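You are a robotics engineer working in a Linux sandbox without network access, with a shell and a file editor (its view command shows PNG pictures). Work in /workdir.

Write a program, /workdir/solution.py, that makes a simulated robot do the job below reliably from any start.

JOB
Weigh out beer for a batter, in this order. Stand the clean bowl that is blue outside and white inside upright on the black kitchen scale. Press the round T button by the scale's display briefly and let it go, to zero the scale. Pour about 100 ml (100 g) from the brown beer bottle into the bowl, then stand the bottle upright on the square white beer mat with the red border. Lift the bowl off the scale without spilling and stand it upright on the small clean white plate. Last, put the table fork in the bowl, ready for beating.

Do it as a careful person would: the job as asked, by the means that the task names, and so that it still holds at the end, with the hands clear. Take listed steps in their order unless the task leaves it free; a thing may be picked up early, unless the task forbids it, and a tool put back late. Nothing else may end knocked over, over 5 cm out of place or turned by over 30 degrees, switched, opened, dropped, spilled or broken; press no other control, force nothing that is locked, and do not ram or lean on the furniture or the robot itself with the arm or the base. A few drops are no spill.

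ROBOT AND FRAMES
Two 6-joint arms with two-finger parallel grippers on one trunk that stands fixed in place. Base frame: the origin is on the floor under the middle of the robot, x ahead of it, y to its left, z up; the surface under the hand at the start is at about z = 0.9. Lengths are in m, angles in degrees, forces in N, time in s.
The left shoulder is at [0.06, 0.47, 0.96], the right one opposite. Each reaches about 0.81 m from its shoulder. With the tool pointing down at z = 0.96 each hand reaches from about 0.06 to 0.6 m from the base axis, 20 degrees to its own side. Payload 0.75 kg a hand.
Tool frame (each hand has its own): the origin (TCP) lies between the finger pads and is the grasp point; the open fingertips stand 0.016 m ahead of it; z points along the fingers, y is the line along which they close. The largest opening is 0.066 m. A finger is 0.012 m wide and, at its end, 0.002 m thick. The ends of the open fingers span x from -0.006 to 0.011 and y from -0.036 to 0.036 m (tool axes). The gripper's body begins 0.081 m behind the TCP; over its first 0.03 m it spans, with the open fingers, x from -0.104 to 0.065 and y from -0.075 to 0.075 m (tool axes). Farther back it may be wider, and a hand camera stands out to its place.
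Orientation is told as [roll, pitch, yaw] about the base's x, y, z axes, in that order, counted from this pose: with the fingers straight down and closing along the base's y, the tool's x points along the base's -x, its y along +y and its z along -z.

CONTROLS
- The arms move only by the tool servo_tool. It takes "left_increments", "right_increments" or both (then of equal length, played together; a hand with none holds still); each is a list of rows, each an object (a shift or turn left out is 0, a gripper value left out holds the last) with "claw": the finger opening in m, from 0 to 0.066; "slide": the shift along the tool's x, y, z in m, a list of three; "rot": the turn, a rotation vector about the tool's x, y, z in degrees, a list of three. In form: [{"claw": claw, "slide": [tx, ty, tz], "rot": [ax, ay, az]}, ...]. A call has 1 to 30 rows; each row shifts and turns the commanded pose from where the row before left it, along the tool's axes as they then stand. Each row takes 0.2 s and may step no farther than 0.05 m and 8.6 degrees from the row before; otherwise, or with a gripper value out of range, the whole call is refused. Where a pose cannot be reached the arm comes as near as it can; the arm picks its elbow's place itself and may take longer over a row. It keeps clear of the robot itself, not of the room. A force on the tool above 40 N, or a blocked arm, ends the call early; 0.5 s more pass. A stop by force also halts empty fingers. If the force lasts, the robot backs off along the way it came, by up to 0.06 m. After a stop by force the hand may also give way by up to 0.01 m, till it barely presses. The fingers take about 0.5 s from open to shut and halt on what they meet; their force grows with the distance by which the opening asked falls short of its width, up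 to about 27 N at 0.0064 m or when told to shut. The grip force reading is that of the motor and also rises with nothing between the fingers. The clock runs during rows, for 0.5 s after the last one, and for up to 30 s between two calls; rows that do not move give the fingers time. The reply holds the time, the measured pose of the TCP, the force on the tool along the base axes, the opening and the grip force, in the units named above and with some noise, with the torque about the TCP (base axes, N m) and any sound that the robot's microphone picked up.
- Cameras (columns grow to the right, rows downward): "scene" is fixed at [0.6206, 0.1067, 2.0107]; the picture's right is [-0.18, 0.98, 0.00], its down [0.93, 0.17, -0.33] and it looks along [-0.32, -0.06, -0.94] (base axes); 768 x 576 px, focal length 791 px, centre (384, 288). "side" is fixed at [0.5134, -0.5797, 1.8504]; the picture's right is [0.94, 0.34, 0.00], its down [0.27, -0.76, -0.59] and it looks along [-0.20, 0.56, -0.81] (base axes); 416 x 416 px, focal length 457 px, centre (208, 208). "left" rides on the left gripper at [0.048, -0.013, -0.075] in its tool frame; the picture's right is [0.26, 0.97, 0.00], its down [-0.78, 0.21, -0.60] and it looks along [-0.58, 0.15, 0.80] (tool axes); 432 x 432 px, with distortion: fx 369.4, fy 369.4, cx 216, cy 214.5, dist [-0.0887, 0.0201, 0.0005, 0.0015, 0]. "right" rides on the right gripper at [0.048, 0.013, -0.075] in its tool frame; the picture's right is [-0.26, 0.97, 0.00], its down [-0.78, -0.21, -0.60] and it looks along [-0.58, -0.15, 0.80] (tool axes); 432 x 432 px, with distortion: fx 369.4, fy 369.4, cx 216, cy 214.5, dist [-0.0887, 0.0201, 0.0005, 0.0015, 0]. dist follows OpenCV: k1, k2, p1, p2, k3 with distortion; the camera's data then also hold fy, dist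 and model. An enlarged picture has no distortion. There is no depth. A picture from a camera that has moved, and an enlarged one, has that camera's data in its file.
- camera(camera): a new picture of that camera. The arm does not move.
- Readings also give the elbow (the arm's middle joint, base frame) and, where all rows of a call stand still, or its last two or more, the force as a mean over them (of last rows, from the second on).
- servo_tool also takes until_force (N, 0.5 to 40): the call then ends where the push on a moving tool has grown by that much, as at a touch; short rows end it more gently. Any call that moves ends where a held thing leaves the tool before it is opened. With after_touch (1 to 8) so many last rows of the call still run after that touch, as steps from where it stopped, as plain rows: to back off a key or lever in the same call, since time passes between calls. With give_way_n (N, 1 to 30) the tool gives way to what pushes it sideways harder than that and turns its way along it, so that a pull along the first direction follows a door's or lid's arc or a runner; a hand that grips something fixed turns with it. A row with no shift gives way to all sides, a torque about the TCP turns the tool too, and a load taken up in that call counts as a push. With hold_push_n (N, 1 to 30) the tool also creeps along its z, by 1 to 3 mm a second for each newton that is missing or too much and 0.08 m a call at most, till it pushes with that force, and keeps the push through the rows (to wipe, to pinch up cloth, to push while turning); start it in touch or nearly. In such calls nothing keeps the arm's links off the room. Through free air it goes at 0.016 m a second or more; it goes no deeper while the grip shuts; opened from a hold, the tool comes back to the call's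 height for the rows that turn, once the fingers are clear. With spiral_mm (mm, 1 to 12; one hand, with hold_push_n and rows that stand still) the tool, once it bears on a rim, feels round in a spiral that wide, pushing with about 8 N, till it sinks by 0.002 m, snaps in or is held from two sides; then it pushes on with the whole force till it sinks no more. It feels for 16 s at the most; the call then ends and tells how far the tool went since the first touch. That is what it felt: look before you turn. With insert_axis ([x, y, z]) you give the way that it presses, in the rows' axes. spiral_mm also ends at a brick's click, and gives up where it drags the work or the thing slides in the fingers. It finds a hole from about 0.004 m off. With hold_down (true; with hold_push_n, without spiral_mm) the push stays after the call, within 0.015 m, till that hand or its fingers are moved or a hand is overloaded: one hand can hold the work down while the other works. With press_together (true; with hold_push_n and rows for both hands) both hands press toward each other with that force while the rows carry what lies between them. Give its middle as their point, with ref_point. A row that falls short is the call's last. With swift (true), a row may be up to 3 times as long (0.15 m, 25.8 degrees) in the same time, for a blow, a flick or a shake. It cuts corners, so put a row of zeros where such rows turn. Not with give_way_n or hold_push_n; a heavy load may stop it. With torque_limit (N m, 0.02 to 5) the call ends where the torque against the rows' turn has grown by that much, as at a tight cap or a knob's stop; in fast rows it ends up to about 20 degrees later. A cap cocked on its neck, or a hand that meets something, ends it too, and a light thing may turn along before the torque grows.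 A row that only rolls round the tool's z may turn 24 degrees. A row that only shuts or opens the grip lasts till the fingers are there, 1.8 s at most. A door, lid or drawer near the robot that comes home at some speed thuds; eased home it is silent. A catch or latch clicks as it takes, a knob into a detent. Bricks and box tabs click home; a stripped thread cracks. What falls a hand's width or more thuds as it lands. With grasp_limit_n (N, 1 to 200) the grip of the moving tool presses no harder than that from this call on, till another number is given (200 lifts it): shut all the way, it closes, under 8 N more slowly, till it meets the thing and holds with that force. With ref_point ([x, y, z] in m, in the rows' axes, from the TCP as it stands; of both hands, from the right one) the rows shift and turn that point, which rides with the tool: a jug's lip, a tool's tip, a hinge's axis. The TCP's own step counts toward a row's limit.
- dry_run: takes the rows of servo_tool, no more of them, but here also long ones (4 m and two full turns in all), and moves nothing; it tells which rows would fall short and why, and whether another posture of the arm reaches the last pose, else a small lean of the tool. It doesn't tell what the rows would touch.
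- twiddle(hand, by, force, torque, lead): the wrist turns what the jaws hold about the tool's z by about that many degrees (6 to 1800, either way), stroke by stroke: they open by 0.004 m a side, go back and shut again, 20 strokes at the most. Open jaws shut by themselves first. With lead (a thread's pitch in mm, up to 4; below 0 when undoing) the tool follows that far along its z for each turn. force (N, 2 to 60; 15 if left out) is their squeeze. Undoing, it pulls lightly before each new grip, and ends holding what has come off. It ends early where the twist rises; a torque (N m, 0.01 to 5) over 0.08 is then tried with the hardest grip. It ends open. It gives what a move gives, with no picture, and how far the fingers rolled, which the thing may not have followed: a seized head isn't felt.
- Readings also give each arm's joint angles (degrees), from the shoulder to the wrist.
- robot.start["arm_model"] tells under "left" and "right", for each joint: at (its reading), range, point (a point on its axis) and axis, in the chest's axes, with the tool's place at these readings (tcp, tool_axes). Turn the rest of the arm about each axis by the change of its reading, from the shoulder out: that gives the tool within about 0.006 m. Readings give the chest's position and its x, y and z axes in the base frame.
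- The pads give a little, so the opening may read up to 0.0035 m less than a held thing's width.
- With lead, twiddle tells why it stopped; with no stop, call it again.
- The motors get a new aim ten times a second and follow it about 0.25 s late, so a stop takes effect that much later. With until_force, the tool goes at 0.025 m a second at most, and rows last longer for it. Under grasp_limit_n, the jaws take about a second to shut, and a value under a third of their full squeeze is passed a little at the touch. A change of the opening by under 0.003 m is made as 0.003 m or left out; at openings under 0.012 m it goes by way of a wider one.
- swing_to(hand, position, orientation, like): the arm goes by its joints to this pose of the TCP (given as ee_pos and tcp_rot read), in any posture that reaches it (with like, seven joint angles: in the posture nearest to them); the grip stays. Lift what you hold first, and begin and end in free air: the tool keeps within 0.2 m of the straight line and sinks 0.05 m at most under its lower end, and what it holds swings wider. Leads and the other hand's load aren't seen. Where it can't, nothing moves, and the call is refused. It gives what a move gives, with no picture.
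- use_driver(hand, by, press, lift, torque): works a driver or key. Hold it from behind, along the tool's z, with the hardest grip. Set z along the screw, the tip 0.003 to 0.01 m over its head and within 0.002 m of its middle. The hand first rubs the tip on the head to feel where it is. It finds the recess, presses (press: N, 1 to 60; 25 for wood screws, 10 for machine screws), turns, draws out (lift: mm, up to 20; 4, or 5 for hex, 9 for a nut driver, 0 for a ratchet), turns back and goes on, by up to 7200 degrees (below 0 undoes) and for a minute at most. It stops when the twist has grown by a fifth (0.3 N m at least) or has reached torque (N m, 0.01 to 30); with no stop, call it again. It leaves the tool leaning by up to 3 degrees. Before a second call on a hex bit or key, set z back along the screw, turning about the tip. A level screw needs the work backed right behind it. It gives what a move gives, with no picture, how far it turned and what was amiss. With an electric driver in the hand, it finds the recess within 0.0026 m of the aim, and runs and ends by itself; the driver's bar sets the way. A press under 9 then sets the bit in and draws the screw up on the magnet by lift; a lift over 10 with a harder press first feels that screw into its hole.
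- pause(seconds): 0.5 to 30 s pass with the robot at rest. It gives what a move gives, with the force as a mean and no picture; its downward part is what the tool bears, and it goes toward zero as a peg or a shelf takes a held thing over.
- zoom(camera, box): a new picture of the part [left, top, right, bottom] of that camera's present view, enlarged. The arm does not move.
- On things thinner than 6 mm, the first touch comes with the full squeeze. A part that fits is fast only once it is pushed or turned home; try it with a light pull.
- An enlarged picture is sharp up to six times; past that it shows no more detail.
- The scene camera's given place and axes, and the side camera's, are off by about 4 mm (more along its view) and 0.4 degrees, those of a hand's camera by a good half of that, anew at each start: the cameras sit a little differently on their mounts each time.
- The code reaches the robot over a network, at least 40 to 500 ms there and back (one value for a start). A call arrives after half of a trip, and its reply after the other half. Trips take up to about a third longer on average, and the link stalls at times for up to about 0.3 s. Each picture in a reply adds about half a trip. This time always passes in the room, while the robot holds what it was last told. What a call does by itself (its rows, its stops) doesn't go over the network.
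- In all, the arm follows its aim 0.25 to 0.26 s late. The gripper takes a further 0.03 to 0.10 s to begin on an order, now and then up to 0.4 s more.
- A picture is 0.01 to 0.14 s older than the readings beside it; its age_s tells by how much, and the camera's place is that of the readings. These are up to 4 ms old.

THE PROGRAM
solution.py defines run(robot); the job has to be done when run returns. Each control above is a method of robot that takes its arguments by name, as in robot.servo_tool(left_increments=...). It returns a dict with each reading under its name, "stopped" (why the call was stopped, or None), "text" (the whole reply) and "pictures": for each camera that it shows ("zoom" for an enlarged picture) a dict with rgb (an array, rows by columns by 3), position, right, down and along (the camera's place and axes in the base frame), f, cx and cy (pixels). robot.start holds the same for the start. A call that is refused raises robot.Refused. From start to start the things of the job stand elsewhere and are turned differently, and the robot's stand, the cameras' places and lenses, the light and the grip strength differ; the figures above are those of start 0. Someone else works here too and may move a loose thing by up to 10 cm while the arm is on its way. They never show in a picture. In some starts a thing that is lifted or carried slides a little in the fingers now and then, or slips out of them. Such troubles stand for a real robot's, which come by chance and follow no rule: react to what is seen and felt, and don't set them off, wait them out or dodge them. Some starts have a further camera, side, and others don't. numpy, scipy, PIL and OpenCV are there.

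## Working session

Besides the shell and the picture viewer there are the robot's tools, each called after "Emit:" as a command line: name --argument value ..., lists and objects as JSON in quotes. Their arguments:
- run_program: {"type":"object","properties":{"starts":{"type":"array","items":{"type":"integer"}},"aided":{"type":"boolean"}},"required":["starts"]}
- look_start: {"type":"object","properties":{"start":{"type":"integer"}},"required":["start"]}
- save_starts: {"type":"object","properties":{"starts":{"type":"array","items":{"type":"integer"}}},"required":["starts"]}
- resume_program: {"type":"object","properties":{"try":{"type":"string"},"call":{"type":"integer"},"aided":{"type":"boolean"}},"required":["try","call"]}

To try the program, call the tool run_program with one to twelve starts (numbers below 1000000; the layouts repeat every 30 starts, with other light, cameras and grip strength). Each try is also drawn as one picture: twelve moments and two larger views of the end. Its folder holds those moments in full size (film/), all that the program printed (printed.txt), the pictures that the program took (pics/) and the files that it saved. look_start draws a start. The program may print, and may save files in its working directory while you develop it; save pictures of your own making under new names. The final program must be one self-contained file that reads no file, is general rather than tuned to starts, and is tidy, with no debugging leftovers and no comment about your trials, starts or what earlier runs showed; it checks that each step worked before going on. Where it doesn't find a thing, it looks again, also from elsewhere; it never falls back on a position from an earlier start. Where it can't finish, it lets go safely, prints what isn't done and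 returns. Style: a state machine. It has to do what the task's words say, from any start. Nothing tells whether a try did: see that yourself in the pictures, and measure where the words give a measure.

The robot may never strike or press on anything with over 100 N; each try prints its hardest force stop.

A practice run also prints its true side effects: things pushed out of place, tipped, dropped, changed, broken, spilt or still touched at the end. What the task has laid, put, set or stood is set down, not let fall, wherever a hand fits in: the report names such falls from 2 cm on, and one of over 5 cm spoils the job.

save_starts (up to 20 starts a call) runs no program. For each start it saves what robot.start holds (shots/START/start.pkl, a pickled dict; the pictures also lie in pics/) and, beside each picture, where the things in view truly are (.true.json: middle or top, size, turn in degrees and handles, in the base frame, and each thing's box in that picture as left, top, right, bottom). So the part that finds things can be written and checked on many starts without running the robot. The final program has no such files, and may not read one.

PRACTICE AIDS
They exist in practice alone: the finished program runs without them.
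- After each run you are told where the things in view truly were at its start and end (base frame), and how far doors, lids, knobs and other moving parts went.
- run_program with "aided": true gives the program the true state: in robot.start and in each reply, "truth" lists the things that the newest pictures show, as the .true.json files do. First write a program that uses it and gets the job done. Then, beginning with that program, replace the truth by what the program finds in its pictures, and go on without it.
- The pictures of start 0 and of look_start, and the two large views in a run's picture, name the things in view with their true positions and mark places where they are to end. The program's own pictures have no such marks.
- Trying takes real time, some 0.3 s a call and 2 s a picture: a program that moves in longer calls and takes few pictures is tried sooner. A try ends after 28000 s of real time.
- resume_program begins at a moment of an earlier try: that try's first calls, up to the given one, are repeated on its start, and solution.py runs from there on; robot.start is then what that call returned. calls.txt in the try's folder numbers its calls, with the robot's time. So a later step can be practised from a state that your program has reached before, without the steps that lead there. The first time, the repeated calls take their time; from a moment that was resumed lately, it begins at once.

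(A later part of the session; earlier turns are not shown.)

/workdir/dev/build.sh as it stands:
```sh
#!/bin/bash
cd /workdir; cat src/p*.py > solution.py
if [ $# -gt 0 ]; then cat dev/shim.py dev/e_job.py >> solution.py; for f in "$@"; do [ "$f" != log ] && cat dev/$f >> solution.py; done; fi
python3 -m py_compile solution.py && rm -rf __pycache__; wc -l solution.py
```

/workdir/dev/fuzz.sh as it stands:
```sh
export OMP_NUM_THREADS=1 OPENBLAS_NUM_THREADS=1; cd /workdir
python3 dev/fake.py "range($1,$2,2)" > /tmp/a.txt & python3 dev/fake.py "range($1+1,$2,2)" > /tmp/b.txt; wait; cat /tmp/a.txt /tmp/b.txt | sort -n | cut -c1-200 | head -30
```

```bash
cd /workdir; cat src/p6_eyes.py src/p8_moves.py
```

```text
# ---------------------------------------------------------------- looking for things

NEAR_CORNER, FAR_CORNER = np.array([0.18, -0.6]), np.array([0.74, 0.62])


class Eyes:
    """Takes pictures and finds things in them."""

    def __init__(self, link, world):
        self.link, self.world = link, world
        self.first = {name: View(name, picture, world.arms) for name, picture in link.robot.start["pictures"].items()}
        self.fixed = [name for name in ("scene", "side") if name in self.first]
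        self.mounts = {name: compose(invert(arm.read_pose()), self.first[name].given)
                       for name, arm in world.arms.items()}

    def preview(self, camera):
        """What is known of a picture before it is taken."""
        view = copy.copy(self.first[camera])
        view.note_arms(self.world.arms)
        if camera in self.mounts:
            view.given = compose(self.world.arms[camera].read_pose(), self.mounts[camera])
        self.world.admit(view)
        return view

    def take(self, camera, around=None, reach=0.0):
        """A new picture; with around, enlarged to that reach round this point."""
        arguments = {}
        if around is not None:
            view = self.preview(camera)
            local = view.local(around)
            half = np.maximum(reach * view.focal[0] / max(local[2], 0.05), view.size.min() / 12)
            half = half * view.size / view.size.min()
            if (half < 0.45 * view.size).all():
                centre = np.clip(view.pixels(local), half, view.size - half)
                arguments["box"] = [int(round(edge)) for edge in (*(centre - half), *(centre + half))]
        reply = self.link.call("zoom" if arguments else "camera", camera=camera, **arguments)
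        view = View(camera, reply["pictures"]["zoom" if arguments else camera], self.world.arms)
        self.world.admit(view)
        return view

    def visible_share(self, camera, thing):
        return Outline(self.world, self.preview(camera), thing, self.world.mean).visible.mean()

    def sees(self, view, thing):
        """Whether the picture shows the thing about where it is thought to be; the estimate is refined if so."""
        self.world.loosen(thing.name, [0.002, 0.002, 0, 0, 0, 1 * DEG * (len(thing.yaws) > 1)])
        return thing in self.world.update(view)

    def discovers(self, view, thing, low, high, heights):
        """Search a rectangle for the thing, and take it as found if its edges fit there."""
        world = self.world
        guesses = [(*world.search(view, thing, low, high, height), height) for height in heights]
        for pose, score, height in sorted(guesses, key=lambda guess: -guess[1]):
            if score > thing.least_score:
                before = world.mean.copy(), world.cov.copy(), list(world.things), dict(world.blocks)
                world.put(thing, at_height(pose, world.support(thing, pose[:2])), pose[2], 0.006)
                if thing in world.update(view):
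                    return True
                world.mean, world.cov, world.things, world.blocks = before
        return False

    def spots(self, camera, thing):
        """Look at a thing with one camera; where it is not as it was, search round that place."""
        place = self.world.place(thing)
        view = self.take(camera, *((place + thing.height * UP / 2, 0.2) if camera in self.fixed else ()))
        return self.sees(view, thing) or self.discovers(view, thing, place[:2] - 0.13, place[:2] + 0.13,
                                                        sorted({round(place[2], 3), COUNTER}))

    def confirm(self, thing):
        """Look at a thing with the cameras that show most of it. None means that it is hidden from them all."""
        shares = {camera: self.visible_share(camera, thing) for camera in self.first}
        cameras = sorted((camera for camera in shares if shares[camera] > 0.35 or camera == "scene"),
                         key=lambda camera: -shares[camera] - 0.25 * (camera == "scene"))
        if any(self.spots(camera, thing) for camera in cameras):
            return True
        return False if max(shares[camera] for camera in cameras) > 0.6 else None

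    def measure_held(self, thing):
        """See how a thing sits in the fingers, in case it has slid."""
        world = self.world
        world.loosen_grip(thing, 0.003, 3 * DEG)
        for camera in self.fixed + [world.other(thing.holder).name]:
            if self.visible_share(camera, thing) > 0.5:
                around = world.place(thing, 0.6 * thing.height * UP), 0.14
                world.update(self.take(camera, *around[:2 * (camera in self.fixed)]), [thing])

    def scan(self, camera, thing, whole):
        """Search the whole counter: in the camera's whole picture first, then in enlarged parts of it."""
        world = self.world
        heights = [COUNTER]
        if self.discovers(whole, thing, NEAR_CORNER, FAR_CORNER, heights):
            if camera not in self.fixed or self.sees(self.take(camera, world.place(thing), 0.2), thing):
                return True
            world.things.remove(thing)
        if camera in self.fixed:
            for y in (0.15, -0.15, 0.42, -0.42):
                centre = np.array([0.45, y, COUNTER])
                if self.discovers(self.take(camera, centre, 0.28), thing, centre[:2] - 0.26, centre[:2] + 0.26, heights):
                    return True
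        return False

    def fork_pose(self, view, fork, centre, reach):
        """The score and pose of what looks most like the fork on the counter round a place."""
        lines = Lines(view, centre)
        guesses = lines.guesses(fork, centre[:2] - reach, centre[:2] + reach)
        return max((lines.best_pose(fork.looks(side), guesses) for side in {False, fork.fallen}), key=lambda found: found[0])

    def spots_fork(self, camera, fork, place=None):
        """Look closely for the fork round a place, or round where it is thought to be."""
        place = self.world.place(fork) if place is None else place
        view = self.take(camera, *((place, 0.14) if camera in self.fixed else ()))
        score, pose = self.fork_pose(view, fork, place, 0.16)
        if score > fork.least_score:
            self.world.put(fork, at_height(pose, COUNTER), pose[2])
        return score > fork.least_score

    def scan_for_fork(self, camera, fork, centre):
        score, pose = self.fork_pose(self.take(camera, centre, 0.24), fork, centre, np.array([0.19, 0.28]))
        return score > 0.75 * fork.least_score and self.spots_fork(camera, fork, at_height(pose, COUNTER))

    def fork_is_in(self, camera, fork, bowl):
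        """Whether the fork's handle leans out of the bowl, whichever way."""
        foot = self.world.place(bowl)
        lines = Lines(self.take(camera, foot + bowl.height * UP, 0.16), foot)
        yaw, along, aside = grid(np.arange(0, 360, 2.5) * DEG, np.arange(-0.062, -0.044, 0.004), np.arange(-0.02, 0.021, 0.004)).T
        places = foot + along[:, None] * heading(yaw) + aside[:, None] * heading(yaw + np.pi / 2)
        return any(lines.best_pose(fork.looks(side), np.c_[places[:, :2], yaw], foot[2] + 0.052, fork.slope_in_bowl,
                                   tines_count=False)[0] > fork.least_score for side in {False, fork.fallen})

    def grams(self, camera, scale, refit=True):
        view = self.take(camera, self.world.place(scale, scale.display), 0.05)
        grams = None if refit else read_display(view, self.world.pose(scale))
        if grams is None and self.world.update(view, [scale]):
            grams = read_display(view, self.world.pose(scale))
        return grams


# ---------------------------------------------------------------- handling

class Hands:
    """Both arms at work: going places, watching, taking things up and setting them down."""

    def __init__(self, link, world, eyes, planner):
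        self.link, self.world, self.eyes, self.planner = link, world, eyes, planner
        self.arms = list(world.arms.values())
        self.parked = {world.other(arm).name: planner.balls(arm, self.rest(arm), OPEN) for arm in self.arms}

    def rest(self, arm):
        """Out to the side, where the arm hides nothing."""
        place = at_height(arm.shoulder + (0.14, 0.25 * arm.side, 0), COUNTER + 0.3)
        return arm.inverse(rot_z(60 * DEG * arm.side) @ TOOL_DOWN, place)

    def check(self, arm, why=None):
        """Stop the step if a move was cut short or the load is gone."""
        load = self.world.load_of(arm)
        if load and not load.held_width[0] < arm.width() < load.held_width[1]:
            raise Trouble(f"the {load.name} is no longer in the hand")
        if why:
            raise Trouble(f"the {arm.name} arm stopped: {why}")

    def travel(self, arm, goals, claw=None):
        """Go to the first of these postures to which there is a clear way. Returns its number."""
        load = self.world.load_of(arm)
        if arm.lost_aim and not load:
            arm.swing(arm.joints())
        for find_way, count in ((self.planner.route, 12), (self.planner.detour, 2)):
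            for number, goal in enumerate(goals[:count]):
                path = find_way(arm, arm.wanted(), goal)
                if path is not None:
                    self.check(arm, arm.follow(path, claw=claw, trim=arm.trim * bool(load)))
                    return number
        raise Trouble(f"no clear way for the {arm.name} arm")

    def park(self, arm):
        if np.abs(arm.wanted() - self.rest(arm)).max() > 10 * DEG:
            self.travel(arm, [self.rest(arm)], OPEN)

    def watch(self, arm, point, distances, skip=0, **options):
        """Turn this hand's camera to a point."""
        postures = self.planner.viewpoints(arm, self.eyes.mounts[arm.name], point, distances, **options)
        self.travel(arm, postures[skip::3], OPEN)

    def stand_by(self, arm, point, way, grip, load):
        """Let the free arm watch a point from beside the way of the working arm, or else keep out of that way."""
        helper = self.world.other(arm)
        if self.world.load_of(helper):
            return
        centres, radii = self.planner.balls(arm, way, OPEN, grip, load)
        centres = np.vstack([centres, centres + (HOVER + 0.02) * UP])
        try:
            self.watch(helper, point, (0.3, 0.38, 0.48), avoid=(centres.reshape(-1, 3), np.tile(radii, len(centres)) + 0.015))
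        except Trouble:
            self.park(helper)

    def take(self, arm, thing, grasp, look):
        """Close in on a thing, looking at it from each standoff, then grip and lift it. grasp() gives the tool's pose."""
        def go(offset, **options):
            rot, pos = grasp()
            if norm(pos + rot @ offset - arm.goal()[1]) > 0.001:
                self.check(arm, arm.move(rot, pos + rot @ offset, **options))

        for standoff in thing.standoffs:
            go(standoff, pace=0.025)
            arm.settle(0.003)
            rot, pos = grasp()
            if not look() or norm(grasp()[1] - pos) > 0.015 or norm(rot_log(grasp()[0] @ rot.T)) > 10 * DEG:
                raise Trouble(f"the {thing.name} is not where it was")
        go(-thing.run_in * UP, pace=0.025)
        arm.settle(0.0015)
        go(np.zeros(3), pace=0.012, claw=thing.opening)
        arm.settle(0.002, 2)
        self.check(arm, arm.grip(0))
        if not thing.held_width[0] < arm.width() < thing.held_width[1]:
            raise Trouble(f"the fingers missed the {thing.name}")
        rot, pos = grasp()
        across = unit(at_height(rot[:, 1], 0))
        self.world.attach(thing, arm, across * (across @ (arm.pose()[1] - pos)))
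        self.check(arm, arm.shift(HOVER * UP, pace=0.018, burden=thing.mass))
        arm.settle(0.004, 2)
        self.check(arm)

    def stand(self, thing, base=None):
        """Set a held thing down on its base, or back where it stood."""
        arm, world = thing.holder, self.world

        def seat():
            return world.place(base, base.seat) if base else thing.last_stand

        for _ in range(4):
            spot = seat()
            (rots, places), q, cost = self.planner.stand_options(arm, thing, world.in_hand(thing), spot)
            order = ranked(cost + distance_cost(q[:, 2], arm.wanted()))
            chosen = order[self.travel(arm, q[order, 2])]
            arm.settle(0.004, 2)
            if base and self.eyes.confirm(base) is False:
                raise Trouble(f"the {base.name} is not where it was")
            if norm(seat() - spot) < 0.012:
                break
        else:
            raise Trouble(f"the {base.name} does not stay in its place")
        rot, pos = rots[chosen], places[chosen] + seat() - spot
        self.check(arm, arm.move(rot, pos + 0.02 * UP, pace=0.015))
        arm.settle(0.003, 2, np.diag([1, 1, 0.2]))
        self.check(arm)
        self.check(arm, arm.move(rot, pos - 0.004 * UP, least=9, burden=0))
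        landed = world.place(thing)
        arm.relax()
        self.let_go(arm, thing.opening)
        world.put(thing, at_height(landed, seat()[2]))
        self.back_off(arm)

    def let_go(self, arm, opening):
        arm.grip(opening, rows=2)
        if arm.width() < opening - 0.006:
            arm.grip(opening, rows=4)

    def back_off(self, arm):
        self.check(arm, arm.shift(-BACK_OFF * arm.goal()[0][:, 2], pace=0.018))
```

```bash
cd /workdir; cat src/p7_plan.py
```

```text
# ---------------------------------------------------------------- planning

MAST = (-0.17, 0.0, 0.06, 2.5)
BACK_HEIGHT = 1.03
HOVER, BACK_OFF = 0.05, 0.06
# The bottle's tilt, and how far its mouth is then short of the bowl's middle and above the rim.
POUR_PATH = np.array([(0, 0.15, 0.19), (30, 0.072, 0.165), (45, 0.034, 0.13), (55, 0.018, 0.105), (60, 0.015, 0.093),
                      (75, 0.015, 0.07), (90, 0.015, 0.056), (110, 0.015, 0.05)])


def crowding(gaps, wanted=0.035):
    """Cost of the gaps (last axis) to a number of obstacles."""
    return np.where(gaps.min(-1) > 0.003, ((np.maximum(wanted - gaps, 0) / 0.012) ** 2).sum(-1), np.inf)


def distance_cost(first, second):
    """Cost of going from one posture to another."""
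    return np.nan_to_num(0.4 * norm(first - second) ** 2, nan=np.inf, posinf=np.inf)


def ranked(costs):
    """The numbers of the options that are possible at all, the cheapest first."""
    return np.argsort(costs)[:np.isfinite(costs).sum()]


def ball_gaps(centres, radii, others, other_radii):
    return norm(centres[..., None, :] - others[..., None, :, :]) - radii[:, None] - other_radii


class Planner:
    """Chooses postures and ways that keep clear of the things, the back of the counter and the robot itself."""

    def __init__(self, world):
        self.world = world
        self.back = FAR_CORNER[0]

    def balls(self, arm, q, opening, grip=None, load=None):
        centres, radii = arm_balls(arm.shoulder, q, opening)
        if load is None:
            return centres, radii
        held = placed(compose(arm.forward(q), grip), load.balls[:, :3])
        return np.concatenate([centres, held], -2), np.r_[radii, load.balls[:, 3]]

    def balls_now(self, arm, q=None):
        """The balls of an arm and its load, as it stands or in other postures."""
        load = self.world.load_of(arm)
        return self.balls(arm, arm.joints() if q is None else q, arm.width(), load and self.world.in_hand(load), load)

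    def post_gaps(self, thing, centres, radii):
        posts = np.array(thing.posts() if thing else [MAST], float).reshape(-1, 4)
        if thing:
            posts[:, [0, 1, 3]] = placed(self.world.pose(thing), posts[:, [0, 1, 3]])
        aside = np.maximum(norm(centres[..., None, :2] - posts[:, :2]) - posts[:, 2], 0)
        return np.hypot(aside, np.maximum(centres[..., 2:] - posts[:, 3], 0)).min(-1, initial=1) - radii

    def gaps(self, arm, centres, radii, touch=(), ignore=(), avoid=None):
        """The least gap of an arm's balls to each obstacle. The fingers may touch some things; some do not count."""
        index = np.arange(len(radii))
        fingers, arm_end = index < FINGER_BALLS, HAND_BALLS + 11
        outer = (index <= HAND_BALLS) | (index >= arm_end)
        moving = (index < arm_end - 2) | outer
        gaps = [np.where(fingers & bool(touch) | ~moving, 1, centres[..., 2] - radii - COUNTER),
                np.hypot(np.maximum(self.back - centres[..., 0], 0),
                         np.maximum(centres[..., 2] - BACK_HEIGHT, 0)) - radii + 0.015]
        gaps += [np.where(fingers & (thing in touch), 1, self.post_gaps(thing, centres, radii))
                 for thing in self.world.things + [None] if thing not in ignore and not (thing and thing.holder)]
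        own = slice(arm_end - 4, arm_end)
        gaps.append(ball_gaps(centres[..., outer, :], radii[outer], centres[..., own, :], radii[own]).min(-1))
        gaps.append(ball_gaps(centres, radii, *(avoid or self.balls_now(self.world.other(arm)))).min(-1) - 0.01)
        return np.stack([gap.min(-1) for gap in gaps], -1)

    def cost(self, arm, q, opening, grip=None, load=None, **options):
        """Cost of each set of postures (set, posture, joint)."""
        total = strain(q)
        able = np.isfinite(total)
        total[able] += crowding(self.gaps(arm, *self.balls(arm, q[able], opening, grip, load), **options).min(1))
        return total

    def reach_cost(self, arm, pose, opening, steps, **options):
        """Postures and cost for an array of tool poses, each with some shifted copies (pose, step, xyz)."""
        rot, pos = pose
        shifted = pos[:, None] + np.stack(np.broadcast_arrays(0 * pos, *steps), 1)
        q = arm.inverse(np.repeat(rot[:, None], shifted.shape[1], 1), shifted)
        return q, self.cost(arm, q, opening, **options)

    def route(self, arm, start, goal):
        """Rows of a clear way between two postures, or None. A load turns about the upright only."""
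        t = np.linspace(0, 1, 41)
        first, last = arm.forward(start), arm.forward(goal)
        loaded = self.world.load_of(arm) is not None
        change = last[0] @ first[0].T
        yaw = np.arctan2(change[1, 0] - change[0, 1], change[0, 0] + change[1, 1])
        paths, costs = [], []
        for height, wait, variant in grid([0, 0.12, 0.16, 0.2, 0.24, 0.29, 0.35], [0, 0.2], [0, 1]):
            share = smooth((t - wait) / (1 - 2 * wait))
            plain = start + share[:, None] * (goal - start)
            rot, pos, _, wrist = chain(arm.shoulder, plain)
            if loaded:
                spin = yaw - variant * np.copysign(2 * np.pi, yaw)
                rot = rot_z(share * spin) @ first[0] @ rot_exp(share[:, None] * rot_log((rot_z(spin) @ first[0]).T @ last[0]))
            hop = np.maximum(COUNTER + height - pos[:, 2], 0) * smooth(np.minimum(t, 1 - t) / (0.4 - wait))
            path = arm.inverse(rot, wrist + rot[..., 2] * WRIST_TO_TCP + hop[:, None] * UP)
            if variant and not loaded:
                path[:, 3:] = plain[:, 3:]
            paths.append(path)
            costs.append(6 * hop.max() + wait)
        paths = np.array(paths)
        costs = costs + strain(paths[:, 3:])
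        able = np.isfinite(costs)
        gaps = self.gaps(arm, *self.balls_now(arm, paths[able]))
        gaps += np.maximum(0.008 - gaps[:, :1], 0)
        far = np.minimum(*(norm(arm.forward(paths[able])[1] - end[1]) for end in (first, last)))
        costs[able] += crowding(gaps, np.minimum(0.025 + 0.4 * far, 0.06)[..., None]).sum(1) / 12
        if not np.isfinite(costs.min()):
            return None
        return self.paced(arm, paths[costs.argmin()], *((0.028, 5.0) if loaded else (0.043, 7.3)))

    def detour(self, arm, start, goal):
        """Rows of a clear way with a stop in free space near one of its ends, or None."""
        yaw, *shift = grid(np.array([-40, 0, 40]) * DEG, [-0.12, 0, 0.08], [-0.12, 0, 0.12], [0.04, 0.12, 0.2]).T
        stops = np.vstack([arm.inverse(rot_z(yaw) @ rot, pos + np.transpose(shift))
                           for rot, pos in map(arm.forward, (start, goal))])
        stops = stops[np.isfinite(strain(stops[:, None]))]
        costs = strain(stops[:, None]) + crowding(self.gaps(arm, *self.balls_now(arm, stops)), 0.06)
        for stop in stops[ranked(costs + norm(stops - start) + norm(stops - goal))[:30]]:
            legs = self.route(arm, start, stop), self.route(arm, stop, goal)
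            if all(leg is not None for leg in legs):
                return np.vstack(legs)
        return None

    def paced(self, arm, path, pace, turn):
        """The same path in rows that start and end softly."""
        rot, pos = arm.forward(path)
        effort = np.r_[0, np.cumsum(np.max([norm(np.diff(pos, axis=0)) / pace,
                                            norm(rot_log(np.swapaxes(rot[:-1], 1, 2) @ rot[1:])) / (turn * DEG),
                                            np.abs(np.diff(path, axis=0)).max(1) / (1.3 * turn * DEG)], 0) + 1e-9)]
        wanted = effort[-1] * eased(int(1.5 * effort[-1]) + 2)
        return np.stack([np.interp(wanted, effort, joint) for joint in path.T], 1)

    def viewpoints(self, arm, mount, point, distances, wish=(0, 0), avoid=None):
        """Postures from which the hand's camera has a clear view of a point, the best first.

        The wish is the hand's yaw, counted from the way the arm points, and its lean.
        """
        yaw, lean, roll, distance = grid(np.arange(-90, 91, 15) * DEG, np.arange(-40, 31, 10) * DEG,
                                         np.array([-20, 0, 20]) * DEG, distances).T
        rot = rot_z(bearing(point - arm.shoulder) + yaw) @ rot_y(lean) @ rot_x(roll) @ TOOL_DOWN
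        eye = point - rot @ mount[0] @ unit([0, -0.22, 1]) * distance[:, None]
        q, cost = self.reach_cost(arm, (rot, eye - rot @ mount[1]), OPEN, [], avoid=avoid)
        able = np.flatnonzero(np.isfinite(cost))
        ray = point + np.linspace(0.05, 0.9, 12)[:, None] * (eye[able] - point)[:, None]
        width = np.linspace(0.025, 0.005, 12)
        gaps = [ball_gaps(ray, width, *(avoid or self.balls_now(self.world.other(arm)))).min((1, 2))]
        gaps += [self.post_gaps(thing, ray, 0).min(1) for thing in self.world.things if thing.is_tall
                 and not thing.holder and norm((self.world.place(thing) - point)[:2]) > thing.radius]
        cost = cost[able] + ((np.maximum(0.02 - np.stack(gaps, -1), 0) / 0.008) ** 2).sum(-1) + (
            ((yaw - wish[0]) / 0.7) ** 2 + ((lean - wish[1]) / 0.4) ** 2 + (roll / 0.5) ** 2
            + ((distance - distances[0]) / 0.08) ** 2)[able]
        return q[able[np.argsort(cost)], 0]

    def bowl_grasp(self, bowl, start, spot, parked):
        """The arm and rim grasp that best take the bowl to a spot, with the postures at both ends; or None."""
        sides, pitches = np.arange(0, 360, 15) * DEG, np.arange(-45, 46, 15) * DEG
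        choices = grid([-1, 1], pitches, sides)
        rot, pos = bowl.grasp(choices[:, 2], choices[:, 0], choices[:, 1])
        best = np.inf, None
        for arm in self.world.arms.values():
            if self.world.load_of(arm):
                continue
            (take, take_cost), (put, put_cost) = (
                self.reach_cost(arm, (rot, pos + place), OPEN, [-0.07 * rot[..., 2], 0.06 * UP],
                                touch=[bowl], ignore=[bowl], avoid=parked[arm.name])
                for place in (start, spot))
            take, put = take[:, 0].reshape(-1, len(sides), 1, 6), put[:, 0].reshape(-1, 1, len(sides), 6)
            cost = (take_cost + (choices[:, 1] / 0.4) ** 2).reshape(-1, len(sides), 1) + put_cost.reshape(-1, 1, len(sides))
            cost = cost + distance_cost(take, put)
            grip, first, last = np.unravel_index(cost.argmin(), cost.shape)
            if cost.min() < best[0]:
                flip, pitch, side = choices[grip * len(sides) + first]
                best = cost.min(), (arm, bowl.grasp(side, flip, pitch), take[grip, first, 0], put[grip, 0, last])
        return best[1]

    def relay_spot(self, bowl, spot, parked):
        """A free spot among the things from which the other arm can take the bowl on."""
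        others = [thing for thing in self.world.things if thing is not bowl]
        front = min(self.world.place(thing)[0] - thing.radius for thing in others)
        places = grid(np.arange(front + 0.04, self.back - 0.1, 0.02), np.arange(-0.1, 0.25, 0.02), [COUNTER])
        free = np.min([self.post_gaps(thing, places, bowl.radius) for thing in others], 0) > 0.01
        for place in sorted(places[free], key=lambda place: norm(place - (0.3, 0, COUNTER)))[:40:2]:
            if self.bowl_grasp(bowl, place, spot, parked) and self.bowl_grasp(bowl, self.world.place(bowl), place, parked):
                return place
        raise Trouble("no way to carry the bowl")

    def stand_options(self, arm, thing, grip, spot, avoid=None):
        """Tool poses that stand a held thing on a spot, with their postures (down, backed off, above) and costs."""
        rot, pos = compose((rot_z(np.arange(0, 360, 7.5) * DEG), spot), invert(grip))
        q, cost = self.reach_cost(arm, (rot, pos), OPEN, [-BACK_OFF * rot[..., 2], HOVER * UP],
                                  touch=[thing], ignore=[thing], avoid=avoid)
        return (rot, pos), q, cost

    def pour_poses(self, arm, grip, rim, side, skew, tilts):
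        """Tool poses that tilt the held bottle over the bowl's rim, the hand pointing to that side."""
        way = heading(side - arm.side * np.pi / 2 + skew)
        rot = rot_exp(np.cross(UP, way) * tilts[:, None] * DEG) @ rot_z(side - bearing(grip[0][2]))
        back, high = (np.interp(tilts, POUR_PATH[:, 0], POUR_PATH[:, column])[:, None] for column in (1, 2))
        return compose((rot, rim - back * way + high * UP - rot[..., 2] * Bottle.height), invert(grip))

    def pour_options(self, arm, bottle, grip, rim, avoid):
        """Ways (side, skew) to pour, with their postures from upright to fully tilted and their costs."""
        ways = grid(np.arange(-90, 91, 10) * DEG, np.arange(-20, 21, 10) * DEG)
        q = np.array([arm.inverse(*self.pour_poses(arm, grip, rim, *way, np.linspace(0, 100, 9))) for way in ways])
        cost = self.cost(arm, q, OPEN, grip, bottle, ignore=[bottle], avoid=avoid)
        return ways, q, cost + (ways[:, 1] / 0.3) ** 2

    def bottle_grasp(self, bottle, rim, spot, parked):
        """The arm and grasp that best take the bottle, pour from it if a rim is given, and stand it on a spot.

        If no grasp serves for both, the bottle will have to be put back after pouring and taken anew.
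        """
        sides, best = np.arange(-120, 121, 7.5) * DEG, (np.inf, None)
        for arm in self.world.arms.values():
            avoid = parked[arm.name]
            for pitch in np.array([10, 17, 25]) * DEG:
                rot, pos = bottle.grasp(sides, pitch)
                q, cost = self.reach_cost(arm, (rot, pos + self.world.place(bottle)), OPEN,
                                          [rot @ bottle.standoffs[1], rot @ bottle.standoffs[0], HOVER * UP],
                                          touch=[bottle], avoid=avoid)
                if not np.isfinite(cost.min()):
                    continue
                grip = invert(bottle.grasp(0.0, pitch))
                _, ends, onward = self.stand_options(arm, bottle, grip, spot, avoid)
                if rim is not None:
                    _, pours, pour_cost = self.pour_options(arm, bottle, grip, rim, avoid)
                    onward = (onward + distance_cost(pours[:, :1], ends[:, 0])).min(1)
                    ends, onward = pours, pour_cost + np.minimum(onward, 25)
                cost = cost + 6 * pitch + (onward + distance_cost(q[:, :1], ends[:, 0])).min(1)
                if cost.min() < best[0]:
                    best = cost.min(), (arm, bottle.grasp(sides[cost.argmin()], pitch), q[cost.argmin(), 2])
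        if best[1] is None:
            raise Trouble("no way to carry the bottle")
        return best[1]

    def lay_options(self, arm, fork, grip, bowl, avoid=None):
        """Ways to lay the held fork in the bowl, with their postures (down, backed off, above) and costs."""
        ways = np.arange(0, 360, 10) * DEG
        rot, pos = compose(fork.lying_in_bowl(ways), invert(grip))
        q, cost = self.reach_cost(arm, (rot, pos + self.world.place(bowl)), fork.opening,
                                  [-BACK_OFF * rot[..., 2], 0.075 * UP], touch=[bowl], avoid=avoid)
        return ways, q, cost

    def fork_grasp(self, fork, bowl, parked):
        """The arm and grasp that best take the fork and lay it in the bowl."""
        choices, best = grid([-1, 1], np.array([-13, 0, 13]) * DEG), (np.inf, None)
        for arm in self.world.arms.values():
            for flip, pitch in choices:
                grasp = fork.grasp(flip, pitch)
                rot, pos = compose(self.world.pose(fork), grasp)
                q, cost = self.reach_cost(arm, (rot[None], pos[None]), fork.opening,
                                          [rot @ fork.standoffs[0]], touch=[fork], avoid=parked[arm.name])
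                _, ends, end_cost = self.lay_options(arm, fork, invert(grasp), bowl, parked[arm.name])
                total = cost[0] + 4 * abs(pitch) + (end_cost + distance_cost(ends[:, 0], q[0, 0])).min()
                if total < best[0]:
                    best = total, (arm, grasp, q[0, 1])
        if best[1] is None:
            raise Trouble("no way to carry the fork")
        return best[1]

    def press_options(self, scale, parked):
        """The arm and the tool's axes that best press the scale's button with shut fingers."""
        yaw, lean = grid(np.arange(-90, 91, 15) * DEG, np.arange(-35, 1, 5) * DEG).T
        best = np.inf, None
        for arm in self.world.arms.values():
            if self.world.load_of(arm):
                continue
            button = self.world.place(scale, scale.button)
            rot = rot_z(bearing(button - arm.shoulder) + yaw) @ rot_y(lean) @ TOOL_DOWN
            q, cost = self.reach_cost(arm, (rot, button - rot @ FINGERTIP), 0.0, [0.1 * UP],
                                      touch=[scale], avoid=parked[arm.name])
            cost += (lean / 0.3) ** 2 + (yaw / 1.5) ** 2
            if cost.min() < best[0]:
                best = cost.min(), (arm, rot[cost.argmin()], q[cost.argmin(), 1])
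        if best[1] is None:
            raise Trouble("no way to the scale's button")
        return best[1]
```

```bash
cd /workdir; cat src/p9_job.py
```

```text
# ---------------------------------------------------------------- the job

TARGET_GRAMS = 100
MOST_TILT = 104
MOST_TRIES = 6


class Job:
    """A state machine: each state does one step and checks it; the next state follows from what holds by then."""

    def __init__(self, robot):
        self.link, self.world = Link(robot), World()
        self.world.arms.update({name: Arm(self.link, self.world, name) for name in ("left", "right")})
        self.eyes, self.planner = Eyes(self.link, self.world), Planner(self.world)
        self.hands = Hands(self.link, self.world, self.eyes, self.planner)
        self.bowl, self.scale, self.bottle = Bowl(), Scale(), Bottle()
        self.mat, self.plate, self.fork = Mat(), Plate(), Fork()
        self.surveyed = self.calibrated = self.zeroed = self.poured = self.fork_in = self.inspected = False
        self.grams = self.pressed = self.tilt = 0

    def next_state(self):
        if not self.surveyed:
            return self.survey
        if not self.calibrated:
            return self.calibrate
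        if not self.poured:
            if not self.stands(self.bowl, self.scale):
                return self.bowl_to_scale
            return self.pour if self.zeroed else self.zero_scale
        if not self.stands(self.bottle, self.mat):
            return self.bottle_to_mat
        if not self.stands(self.bowl, self.plate):
            return self.bowl_to_plate
        if not self.fork_in:
            return self.fork_to_bowl
        return None if self.inspected else self.inspect

    def run(self):
        tries = {}
        while state := self.next_state():
            name = state.__name__.replace("_", " ")
            tries[name] = tries.get(name, 0) + 1
            if tries[name] > MOST_TRIES:
                return self.give_up()
            print(f"{self.link.now():6.1f} s  {name}")
            try:
                state()
            except (Trouble, self.link.robot.Refused) as trouble:
                print(f"{self.link.now():6.1f} s  trouble: {trouble}")
                self.attempt(self.recover)
        print(f"Done: {self.grams} g of beer, bottle on the mat, bowl on the plate, fork in the bowl.")

    def attempt(self, action, *arguments):
        try:
            action(*arguments)
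        except (Trouble, self.link.robot.Refused) as trouble:
            print(f"{self.link.now():6.1f} s  trouble: {trouble}")

    def stands(self, thing, base):
        if thing.holder or thing not in self.world.things or base not in self.world.things:
            return False
        return norm((self.world.place(thing) - self.world.place(base, base.seat))[:2]) < base.seat_margin

    def rim(self):
        return self.world.place(self.bowl, self.bowl.height * UP)

    def require(self, *things):
        for thing in things:
            if not thing.holder and self.eyes.confirm(thing) is False:
                raise Trouble(f"the {thing.name} is not where it was")

    # ---- finding the things

    def survey(self):
        for arm in self.hands.arms:
            if not self.world.load_of(arm):
                if self.planner.back == FAR_CORNER[0]:
                    arm.swing(self.hands.rest(arm))
                self.hands.park(arm)
        wanted = [self.plate, self.scale, self.mat, self.bowl, self.bottle]
        for camera in self.eyes.fixed:
            missing = [thing for thing in wanted if thing not in self.world.things]
            whole = missing and self.eyes.take(camera)
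            for thing in missing:
                self.eyes.scan(camera, thing, whole)
        for thing in wanted:
            if thing not in self.world.things:
                self.search_by_hand(thing)
        self.planner.back = max(self.world.place(self.scale)[0] + 0.125, self.world.place(self.bottle)[0] + 0.05)
        self.surveyed = True

    def search_by_hand(self, thing):
        for y in (0.15, -0.15, 0.38, -0.38):
            arm = self.world.arms["left" if y > 0 else "right"]
            if not self.world.load_of(arm):
                self.hands.watch(arm, np.array([0.42, y, COUNTER]), (0.42, 0.48))
                view = self.eyes.take(arm.name)
                self.world.update(view)
                found = self.eyes.scan(arm.name, thing, view)
                self.hands.park(arm)
                if found:
                    return
        raise Trouble(f"the {thing.name} is nowhere to be seen")

    def calibrate(self):
        """Look at known things from several sides with each hand, to learn where the hands truly are."""
        world = self.world
        display, plate, bowl = world.place(self.scale, self.scale.display), world.place(self.plate), self.rim()
        for name, points in (("right", (plate, (plate + display) / 2, display)),
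                             ("left", (bowl, (bowl + world.place(self.mat)) / 2, (bowl + display) / 2))):
            arm, good = world.arms[name], 0
            for point, wish in zip(points, ((0, -0.1), (-1.1, 0.3), (1.1, -0.3))):
                self.hands.watch(arm, point, (0.33, 0.28, 0.38), wish=(wish[0] * -arm.side, wish[1]))
                good += bool(world.update(self.eyes.take(name)))
            if good < 2:
                raise Trouble(f"the {name} hand's camera does not see the things")
            if name == "right":
                self.hands.park(arm)
        self.calibrated = True

    # ---- the steps

    def bowl_to_scale(self):
        if self.bottle.holder:
            self.hands.stand(self.bottle)
        self.zeroed = self.grams > 0
        self.carry_bowl(self.scale)

    def bowl_to_plate(self):
        self.carry_bowl(self.plate)

    def carry_bowl(self, base):
        """Stand the bowl on a base or, if neither arm reaches both places, on the counter in between."""
        hands, world, bowl = self.hands, self.world, self.bowl
        relay = None
        if not bowl.holder:
            self.require(bowl, base)
            spot = world.place(base, base.seat)
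            plan = self.planner.bowl_grasp(bowl, world.place(bowl), spot, hands.parked)
            if not plan:
                relay = self.planner.relay_spot(bowl, spot, hands.parked)
                plan = self.planner.bowl_grasp(bowl, world.place(bowl), relay, hands.parked)
            arm, (rot, pos), first, last = plan
            hands.park(world.other(arm))
            hands.travel(arm, [arm.inverse(rot, world.place(bowl) + pos + rot @ bowl.standoffs[0])], OPEN)
            sight = world.place(base, base.display) if base is self.scale else spot
            hands.stand_by(arm, sight, np.linspace(first, last, 4), invert((rot, pos)), bowl)
            hands.take(arm, bowl, lambda: (rot, world.place(bowl) + pos),
                       lambda: self.eyes.spots(arm.name, bowl) or self.eyes.confirm(bowl))
        arm = bowl.holder
        if relay is None:
            hands.stand(bowl, base)
        else:
            bowl.last_stand = relay
            hands.stand(bowl)
        hands.park(arm)
        self.require(bowl, base)

    def read_scale(self, arm, avoid=None):
        """Bring this hand's camera to where it can read the display, and read it."""
        for skip in (0, 10, 40):
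            self.hands.watch(arm, self.world.place(self.scale, self.scale.display), (0.22, 0.27, 0.33), skip, avoid=avoid)
            grams = self.eyes.grams(arm.name, self.scale)
            if grams is not None:
                return grams
        raise Trouble("the display cannot be read")

    def zero_scale(self):
        arm, rot, posture = self.planner.press_options(self.scale, self.hands.parked)
        if not self.world.load_of(self.world.other(arm)):
            self.hands.park(self.world.other(arm))
        if self.read_scale(arm) < 100 and not self.pressed:
            raise Trouble("the scale does not feel the bowl")
        self.hands.travel(arm, [posture])
        arm.settle()
        self.require(self.scale)
        press = self.world.place(self.scale, self.scale.button) - rot @ FINGERTIP
        self.hands.check(arm, arm.move(rot, press + 0.009 * UP, pace=0.02, claw=0))
        arm.settle(0.001, 4)
        depth = 0.01 + 0.004 * min(self.pressed, 3)
        heights = np.r_[np.linspace(0.004, -depth, 4), -depth, 0, 0.015, 0.035, 0.06, 0.08, 0.09]
        self.pressed += 1
        self.hands.check(arm, arm.follow(arm.inverse(np.tile(rot, (len(heights), 1, 1)), press + heights[:, None] * UP)))
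        if self.read_scale(arm) > 1:
            raise Trouble("the display does not show zero")
        self.zeroed = True
        self.hands.park(arm)

    def take_bottle(self, rim):
        world, bottle = self.world, self.bottle
        self.require(bottle)
        arm, (rot, pos), posture = self.planner.bottle_grasp(bottle, rim, world.place(self.mat, self.mat.seat),
                                                             self.hands.parked)
        self.hands.park(self.world.other(arm))
        self.hands.travel(arm, [posture], OPEN)
        self.hands.take(arm, bottle, lambda: (rot, world.place(bottle) + pos), lambda: self.eyes.spots(arm.name, bottle))

    def pour(self):
        hands, bottle = self.hands, self.bottle
        if not bottle.holder:
            self.require(self.bowl)
            self.take_bottle(self.rim())
        arm, rim = bottle.holder, self.rim()
        ways, postures, cost = self.planner.pour_options(arm, bottle, self.world.in_hand(bottle), rim,
                                                         hands.parked[arm.name])
        order = ranked(cost + distance_cost(postures[:, 0], arm.wanted()))
        chosen = order[hands.travel(arm, postures[order, 0])]
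        way, postures = ways[chosen], postures[chosen]
        centres, radii = self.planner.balls_now(arm, postures)
        reader = self.world.other(arm)
        shown = self.read_scale(reader, (centres.reshape(-1, 3), np.tile(radii, len(postures))))
        if self.grams == 0 and shown > 3:
            self.zeroed = False
            raise Trouble("the display does not show zero")
        self.grams = shown
        self.require(self.bowl)
        self.eyes.measure_held(bottle)
        if not self.stands(self.bowl, self.scale) or norm(self.rim() - rim) > 0.01:
            raise Trouble("the bowl is not where it was")
        grip, rim = self.world.in_hand(bottle), self.rim()

        def tilt_through(tilts):
            poses = self.planner.pour_poses(arm, grip, rim, *way, np.array(tilts, float))
            self.tilt = tilts[-1]
            hands.check(arm, arm.follow(arm.inverse(*poses)))

        self.tilt = 0
        hands.check(arm, arm.move(*(part[0] for part in self.planner.pour_poses(arm, grip, rim, *way, np.zeros(1)))))
        try:
            tilt_through(50 * eased(16))
            for _ in range(3):
                self.dose(tilt_through, reader)
                if self.grams >= TARGET_GRAMS - 5 or self.tilt >= MOST_TILT - 12:
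                    break
        finally:
            if arm.width() > bottle.held_width[0]:
                tilt_through(self.tilt * (1 - eased(4 + int(self.tilt / 4))))
        self.poured = True

    def dose(self, tilt_through, reader):
        """Tilt on in steps that are sized by the display, and cut the stream off as it nears the target."""
        step, then, blind = 0.0, self.link.now() - 1, 0
        while self.tilt < MOST_TILT:
            shown = self.eyes.grams(reader.name, self.scale, refit=False)
            if shown is None or not -6 < shown - self.grams < 120:
                blind += 1
                if blind > 1:
                    raise Trouble("the display cannot be read")
                continue
            rate = max(shown - self.grams, 0) / (self.link.now() - then)
            self.grams, then, blind = max(shown, self.grams), self.link.now(), 0
            if shown + rate >= TARGET_GRAMS - 1:
                break
            per_degree = np.interp(self.tilt, (60, 75, 82), (5, 13, 20))
            room = TARGET_GRAMS + 3 - shown - 2.2 * rate - 0.7 * step * per_degree * (shown > 0)
            step = np.clip(0.7 * room / per_degree, 0, np.interp(self.tilt, (68, 78), (3, 1.25)))
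            tilt_through([self.tilt + step])
        tilt_through(self.tilt - np.array([5, 9, 10]))
        self.link.wait(1.5)
        self.grams = self.eyes.grams(reader.name, self.scale) or self.grams

    def bottle_to_mat(self):
        hands, bottle = self.hands, self.bottle
        if not bottle.holder:
            self.take_bottle(None)
        arm = bottle.holder
        self.require(self.mat)
        spot = self.world.place(self.mat, self.mat.seat)
        _, postures, cost = self.planner.stand_options(arm, bottle, self.world.in_hand(bottle), spot, hands.parked[arm.name])
        cost = cost + distance_cost(postures[:, 2], arm.wanted())
        if not np.isfinite(cost.min()):
            hands.stand(bottle)
            return
        hands.stand_by(arm, spot, np.linspace(arm.wanted(), postures[cost.argmin(), 0], 4), self.world.in_hand(bottle), bottle)
        self.eyes.measure_held(bottle)
        hands.stand(bottle, self.mat)
        self.eyes.spots(arm.name, bottle)
        hands.park(arm)
        self.require(bottle, self.mat)

    def fork_to_bowl(self):
        hands, world, fork = self.hands, self.world, self.fork
        if not fork.holder:
            for arm in hands.arms:
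                hands.park(arm)
            if fork.fallen and self.fork_is_in():
                return
            self.find_fork()
            arm, grasp, posture = self.planner.fork_grasp(fork, self.bowl, hands.parked)
            hands.travel(arm, [posture], OPEN)
            hands.take(arm, fork, lambda: compose(world.pose(fork), grasp), lambda: self.eyes.spots_fork(arm.name, fork))
        arm = fork.holder
        self.require(self.bowl)
        grip, foot = world.in_hand(fork), world.place(self.bowl)
        ways, q, cost = self.planner.lay_options(arm, fork, grip, self.bowl)
        order = ranked(cost + distance_cost(q[:, 2], arm.wanted()))
        way = ways[order[hands.travel(arm, q[order, 2])]]
        self.require(self.bowl)
        if norm(world.place(self.bowl) - foot) > 0.012:
            raise Trouble("the bowl is not where it was")
        rot, pos = compose(fork.lying_in_bowl(way), invert(grip))
        hands.check(arm, arm.move(rot, pos + world.place(self.bowl) + 0.012 * UP, pace=0.02))
        arm.settle(0.002)
        hands.check(arm, arm.move(rot, pos + world.place(self.bowl), least=3))
        hands.let_go(arm, fork.opening)
        fork.holder, fork.fallen = None, True
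        hands.back_off(arm)
        hands.park(arm)
        if not self.fork_is_in():
            raise Trouble("the fork is not to be seen in the bowl")

    def fork_is_in(self):
        self.require(self.bowl)
        self.fork_in = any(self.eyes.fork_is_in(camera, self.fork, self.bowl) for camera in self.eyes.fixed)
        if not self.fork_in:
            arm = self.world.arms["right"]
            self.hands.watch(arm, self.rim(), (0.3, 0.26, 0.35))
            self.fork_in = self.eyes.fork_is_in(arm.name, self.fork, self.bowl)
            self.hands.park(arm)
        return self.fork_in

    def find_fork(self):
        """Look along the counter, first round where the fork last was or round the bowl; then with the hands."""
        world, fork = self.world, self.fork
        first = world.place(fork if fork in world.things else self.bowl)[1]
        centres = sorted(grid([self.planner.back - 0.2], np.arange(-0.5, 0.51, 0.2), [COUNTER]),
                         key=lambda centre: abs(centre[1] - first))
        if any(self.eyes.scan_for_fork(camera, fork, centre) for camera in self.eyes.fixed for centre in centres):
            return
        for centre in centres:
            arm = world.arms["left" if centre[1] > 0 else "right"]
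            self.hands.park(world.other(arm))
            for wish in ((0, 0), (1.2, 0)):
                self.hands.watch(arm, centre, (0.27, 0.23, 0.31), wish=wish)
                if self.eyes.spots_fork(arm.name, fork, centre):
                    return
        raise Trouble("the fork is nowhere to be seen")

    def inspect(self):
        for arm in self.hands.arms:
            self.hands.park(arm)
        self.require(self.bowl, self.plate, self.bottle, self.mat)
        self.inspected = True

    # ---- when a step fails

    def recover(self):
        """Let go of what is not held well, get the free hands out of the way and look for everything anew."""
        world, hands = self.world, self.hands
        for arm in hands.arms:
            load = world.load_of(arm)
            if load and load.held_width[0] < arm.width() < load.held_width[1]:
                continue
            if load is self.fork:
                load.holder, load.fallen = None, True
            elif load:
                spot = world.place(load)
                world.put(load, at_height(spot, world.support(load, spot[:2])), world.value(load.name)[5], 0.01)
            hands.let_go(arm, OPEN)
            if arm.pose()[1][2] < COUNTER + 0.16:
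                self.attempt(hands.back_off, arm)
        for thing in list(world.things):
            if thing.has_edges and not thing.holder:
                self.eyes.confirm(thing)
        for arm in hands.arms:
            if not world.load_of(arm):
                hands.park(arm)
        for thing in list(world.things):
            if thing.has_edges and not thing.holder and self.eyes.confirm(thing) is False:
                world.things.remove(thing)
                self.surveyed = False

    def give_up(self):
        for arm in self.hands.arms:
            load = self.world.load_of(arm)
            if load:
                self.attempt(self.hands.stand, load)
        for arm in self.hands.arms:
            if not self.world.load_of(arm):
                self.attempt(self.hands.park, arm)
        steps = (("bowl on the scale and scale zeroed", self.zeroed), ("beer poured", self.poured),
                 ("bottle on the mat", self.stands(self.bottle, self.mat)),
                 ("bowl on the plate", self.stands(self.bowl, self.plate)), ("fork in the bowl", self.fork_in),
                 ("last look", self.inspected))
        print("Not done: " + "; ".join(step for step, done in steps if not done) + ".")


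def run(robot):
    Job(robot).run()
```

```bash
cd /workdir; cat dev/e_job.py dev/shim.py; dev/build.sh log; export OMP_NUM_THREADS=1 OPENBLAS_NUM_THREADS=1; timeout 300 python3 dev/fake.py '[0,13]' 2>&1 | tail -25
```

```text
JOB=[None]
def EXTRA():
    j=JOB[0]
    if j is None: return None
    w=j.world
    return dict(things={t.name:(*w.pose(t),t.holder and t.holder.name) for t in w.things},mean=w.mean.copy(),cov=w.cov.astype(np.float32),blocks=dict(w.blocks),
        grips={t.name:t.grip_pose for t in w.things if t.holder},aim={h:a.aim.copy() for h,a in w.arms.items()},trim={h:a.trim.copy() for h,a in w.arms.items()},target={h:a.target.copy() for h,a in w.arms.items()},senses={h:a.senses.copy() for h,a in w.arms.items()},wall=(time.time(),time.process_time()),
        stack=[f.f_code.co_name for f in frames()],grams=j.grams,tilt=j.tilt)
def frames():
    f=sys._getframe(); out=[]
    while f: out.append(f); f=f.f_back
    return [f for f in out[::-1] if f.f_code.co_filename==out[0].f_code.co_filename][2:-4]
def experiment(robot):
    job=Job(robot); JOB[0]=job
    ns=job.next_state
    def nxt():
        s=ns(); TAG[0]=s.__name__ if s else ''; return s
    job.next_state=nxt
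    PATCH(job)
    job.run()
def PATCH(job): pass
# ---- development shim
import os, sys, pickle, time
START=int(os.getcwd().split('start')[-1].split('_')[0])
sys.stdout=open('out.txt','w',buffering=1)
np.set_printoptions(precision=4,suppress=True,linewidth=200)
LOG=[]; TAG=['']; TRUTH={}
class Spy:
    def __init__(s,robot):
        s._r=robot; s.Refused=robot.Refused; s.start=robot.start; s.resumed='arm_model' not in robot.start or robot.start.get('time_s',1)>0
        if s.resumed:
            f=f'/workdir/shots/{START}/start.pkl'
            if not os.path.exists(f): f=sorted(__import__('glob').glob(f'/workdir/runs/*_start{START}/start.pkl'))[0]
            first=pickle.load(open(f,'rb')); s.start={**first,**robot.pause(seconds=.5),'pictures':first['pictures']}
        else: pickle.dump(s.start,open('start.pkl','wb'))
        s.state=s.start; s._note('start',{},s.start)
    def _note(s,name,kw,r):
        t=r.get('truth',[]); t=t['things'] if isinstance(t,dict) else t
        for a in t: TRUTH[a['name']+('_top' if 'top' in a else '')]=a
        if 'left_ee_pos' in r: s.state={k:v for k,v in r.items() if k not in('pictures','text','truth')}
        LOG.append(dict(tag=f"{name} {kw.get('camera','')} {TAG[0]}".replace('  ',' '),kw=kw,r=r,state=s.state,extra=EXTRA()))
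    def __getattr__(s,name):
        def f(**kw):
            r=getattr(s._r,name)(**kw); s._note(name,kw,r); return r
        return f
def EXTRA(): return None
def th(k):
    t=TRUTH[k]; return t['centre'],t.get('yaw'),t.get('tilt'),t.get('foot_top_z')
def run(robot):
    try: experiment(Spy(robot))
    finally: pickle.dump(LOG,open('log.pkl','wb'))
2001 solution.py
```

```bash
cd /workdir; export OMP_NUM_THREADS=1 OPENBLAS_NUM_THREADS=1; bash dev/fuzz.sh 0 6; tail -20 dev/fake.py; cp -r src dev/src_010; dev/build.sh log
```

```text
        s=ns(); k.state=s.__name__ if s else ''; return s
    job.next_state=nxt
    k.notes=[]
    for name in('bowl_grasp','press_options','bottle_grasp','fork_grasp'):
        def wrapf(f,name=name):
            def g(*a,**kw):
                t0=time.process_time(); r=f(*a,**kw); k.notes.append(r and f"{name[:6]}:{r[0].name[0]} {np.round(r[2]/DEG).astype(int)} {time.process_time()-t0:.1f}s" or 'none'); return r
            return g
        setattr(job.planner,name,wrapf(getattr(job.planner,name)))
    import io,contextlib; buf=io.StringIO(); t0=time.time()
    try:
        with contextlib.redirect_stdout(buf): job.run()
    except Exception: buf.write(traceback.format_exc())
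    out=buf.getvalue().strip().split('\n')
    if verbose or len(out)>10 or 'Done' not in out[-1]: print(i,T.get('moved',''),len(out),f'{k.t:.0f}s',out[-1][:30],sorted({o[19:] for o in out if 'trouble' in o}))
    if verbose or 'Traceback' in buf.getvalue(): print(buf.getvalue())
    if verbose: print('\n'.join(k.notes))
    return k
if __name__=='__main__':
    for i in eval(sys.argv[1]): play(i,len(sys.argv)>2)
2001 solution.py
```

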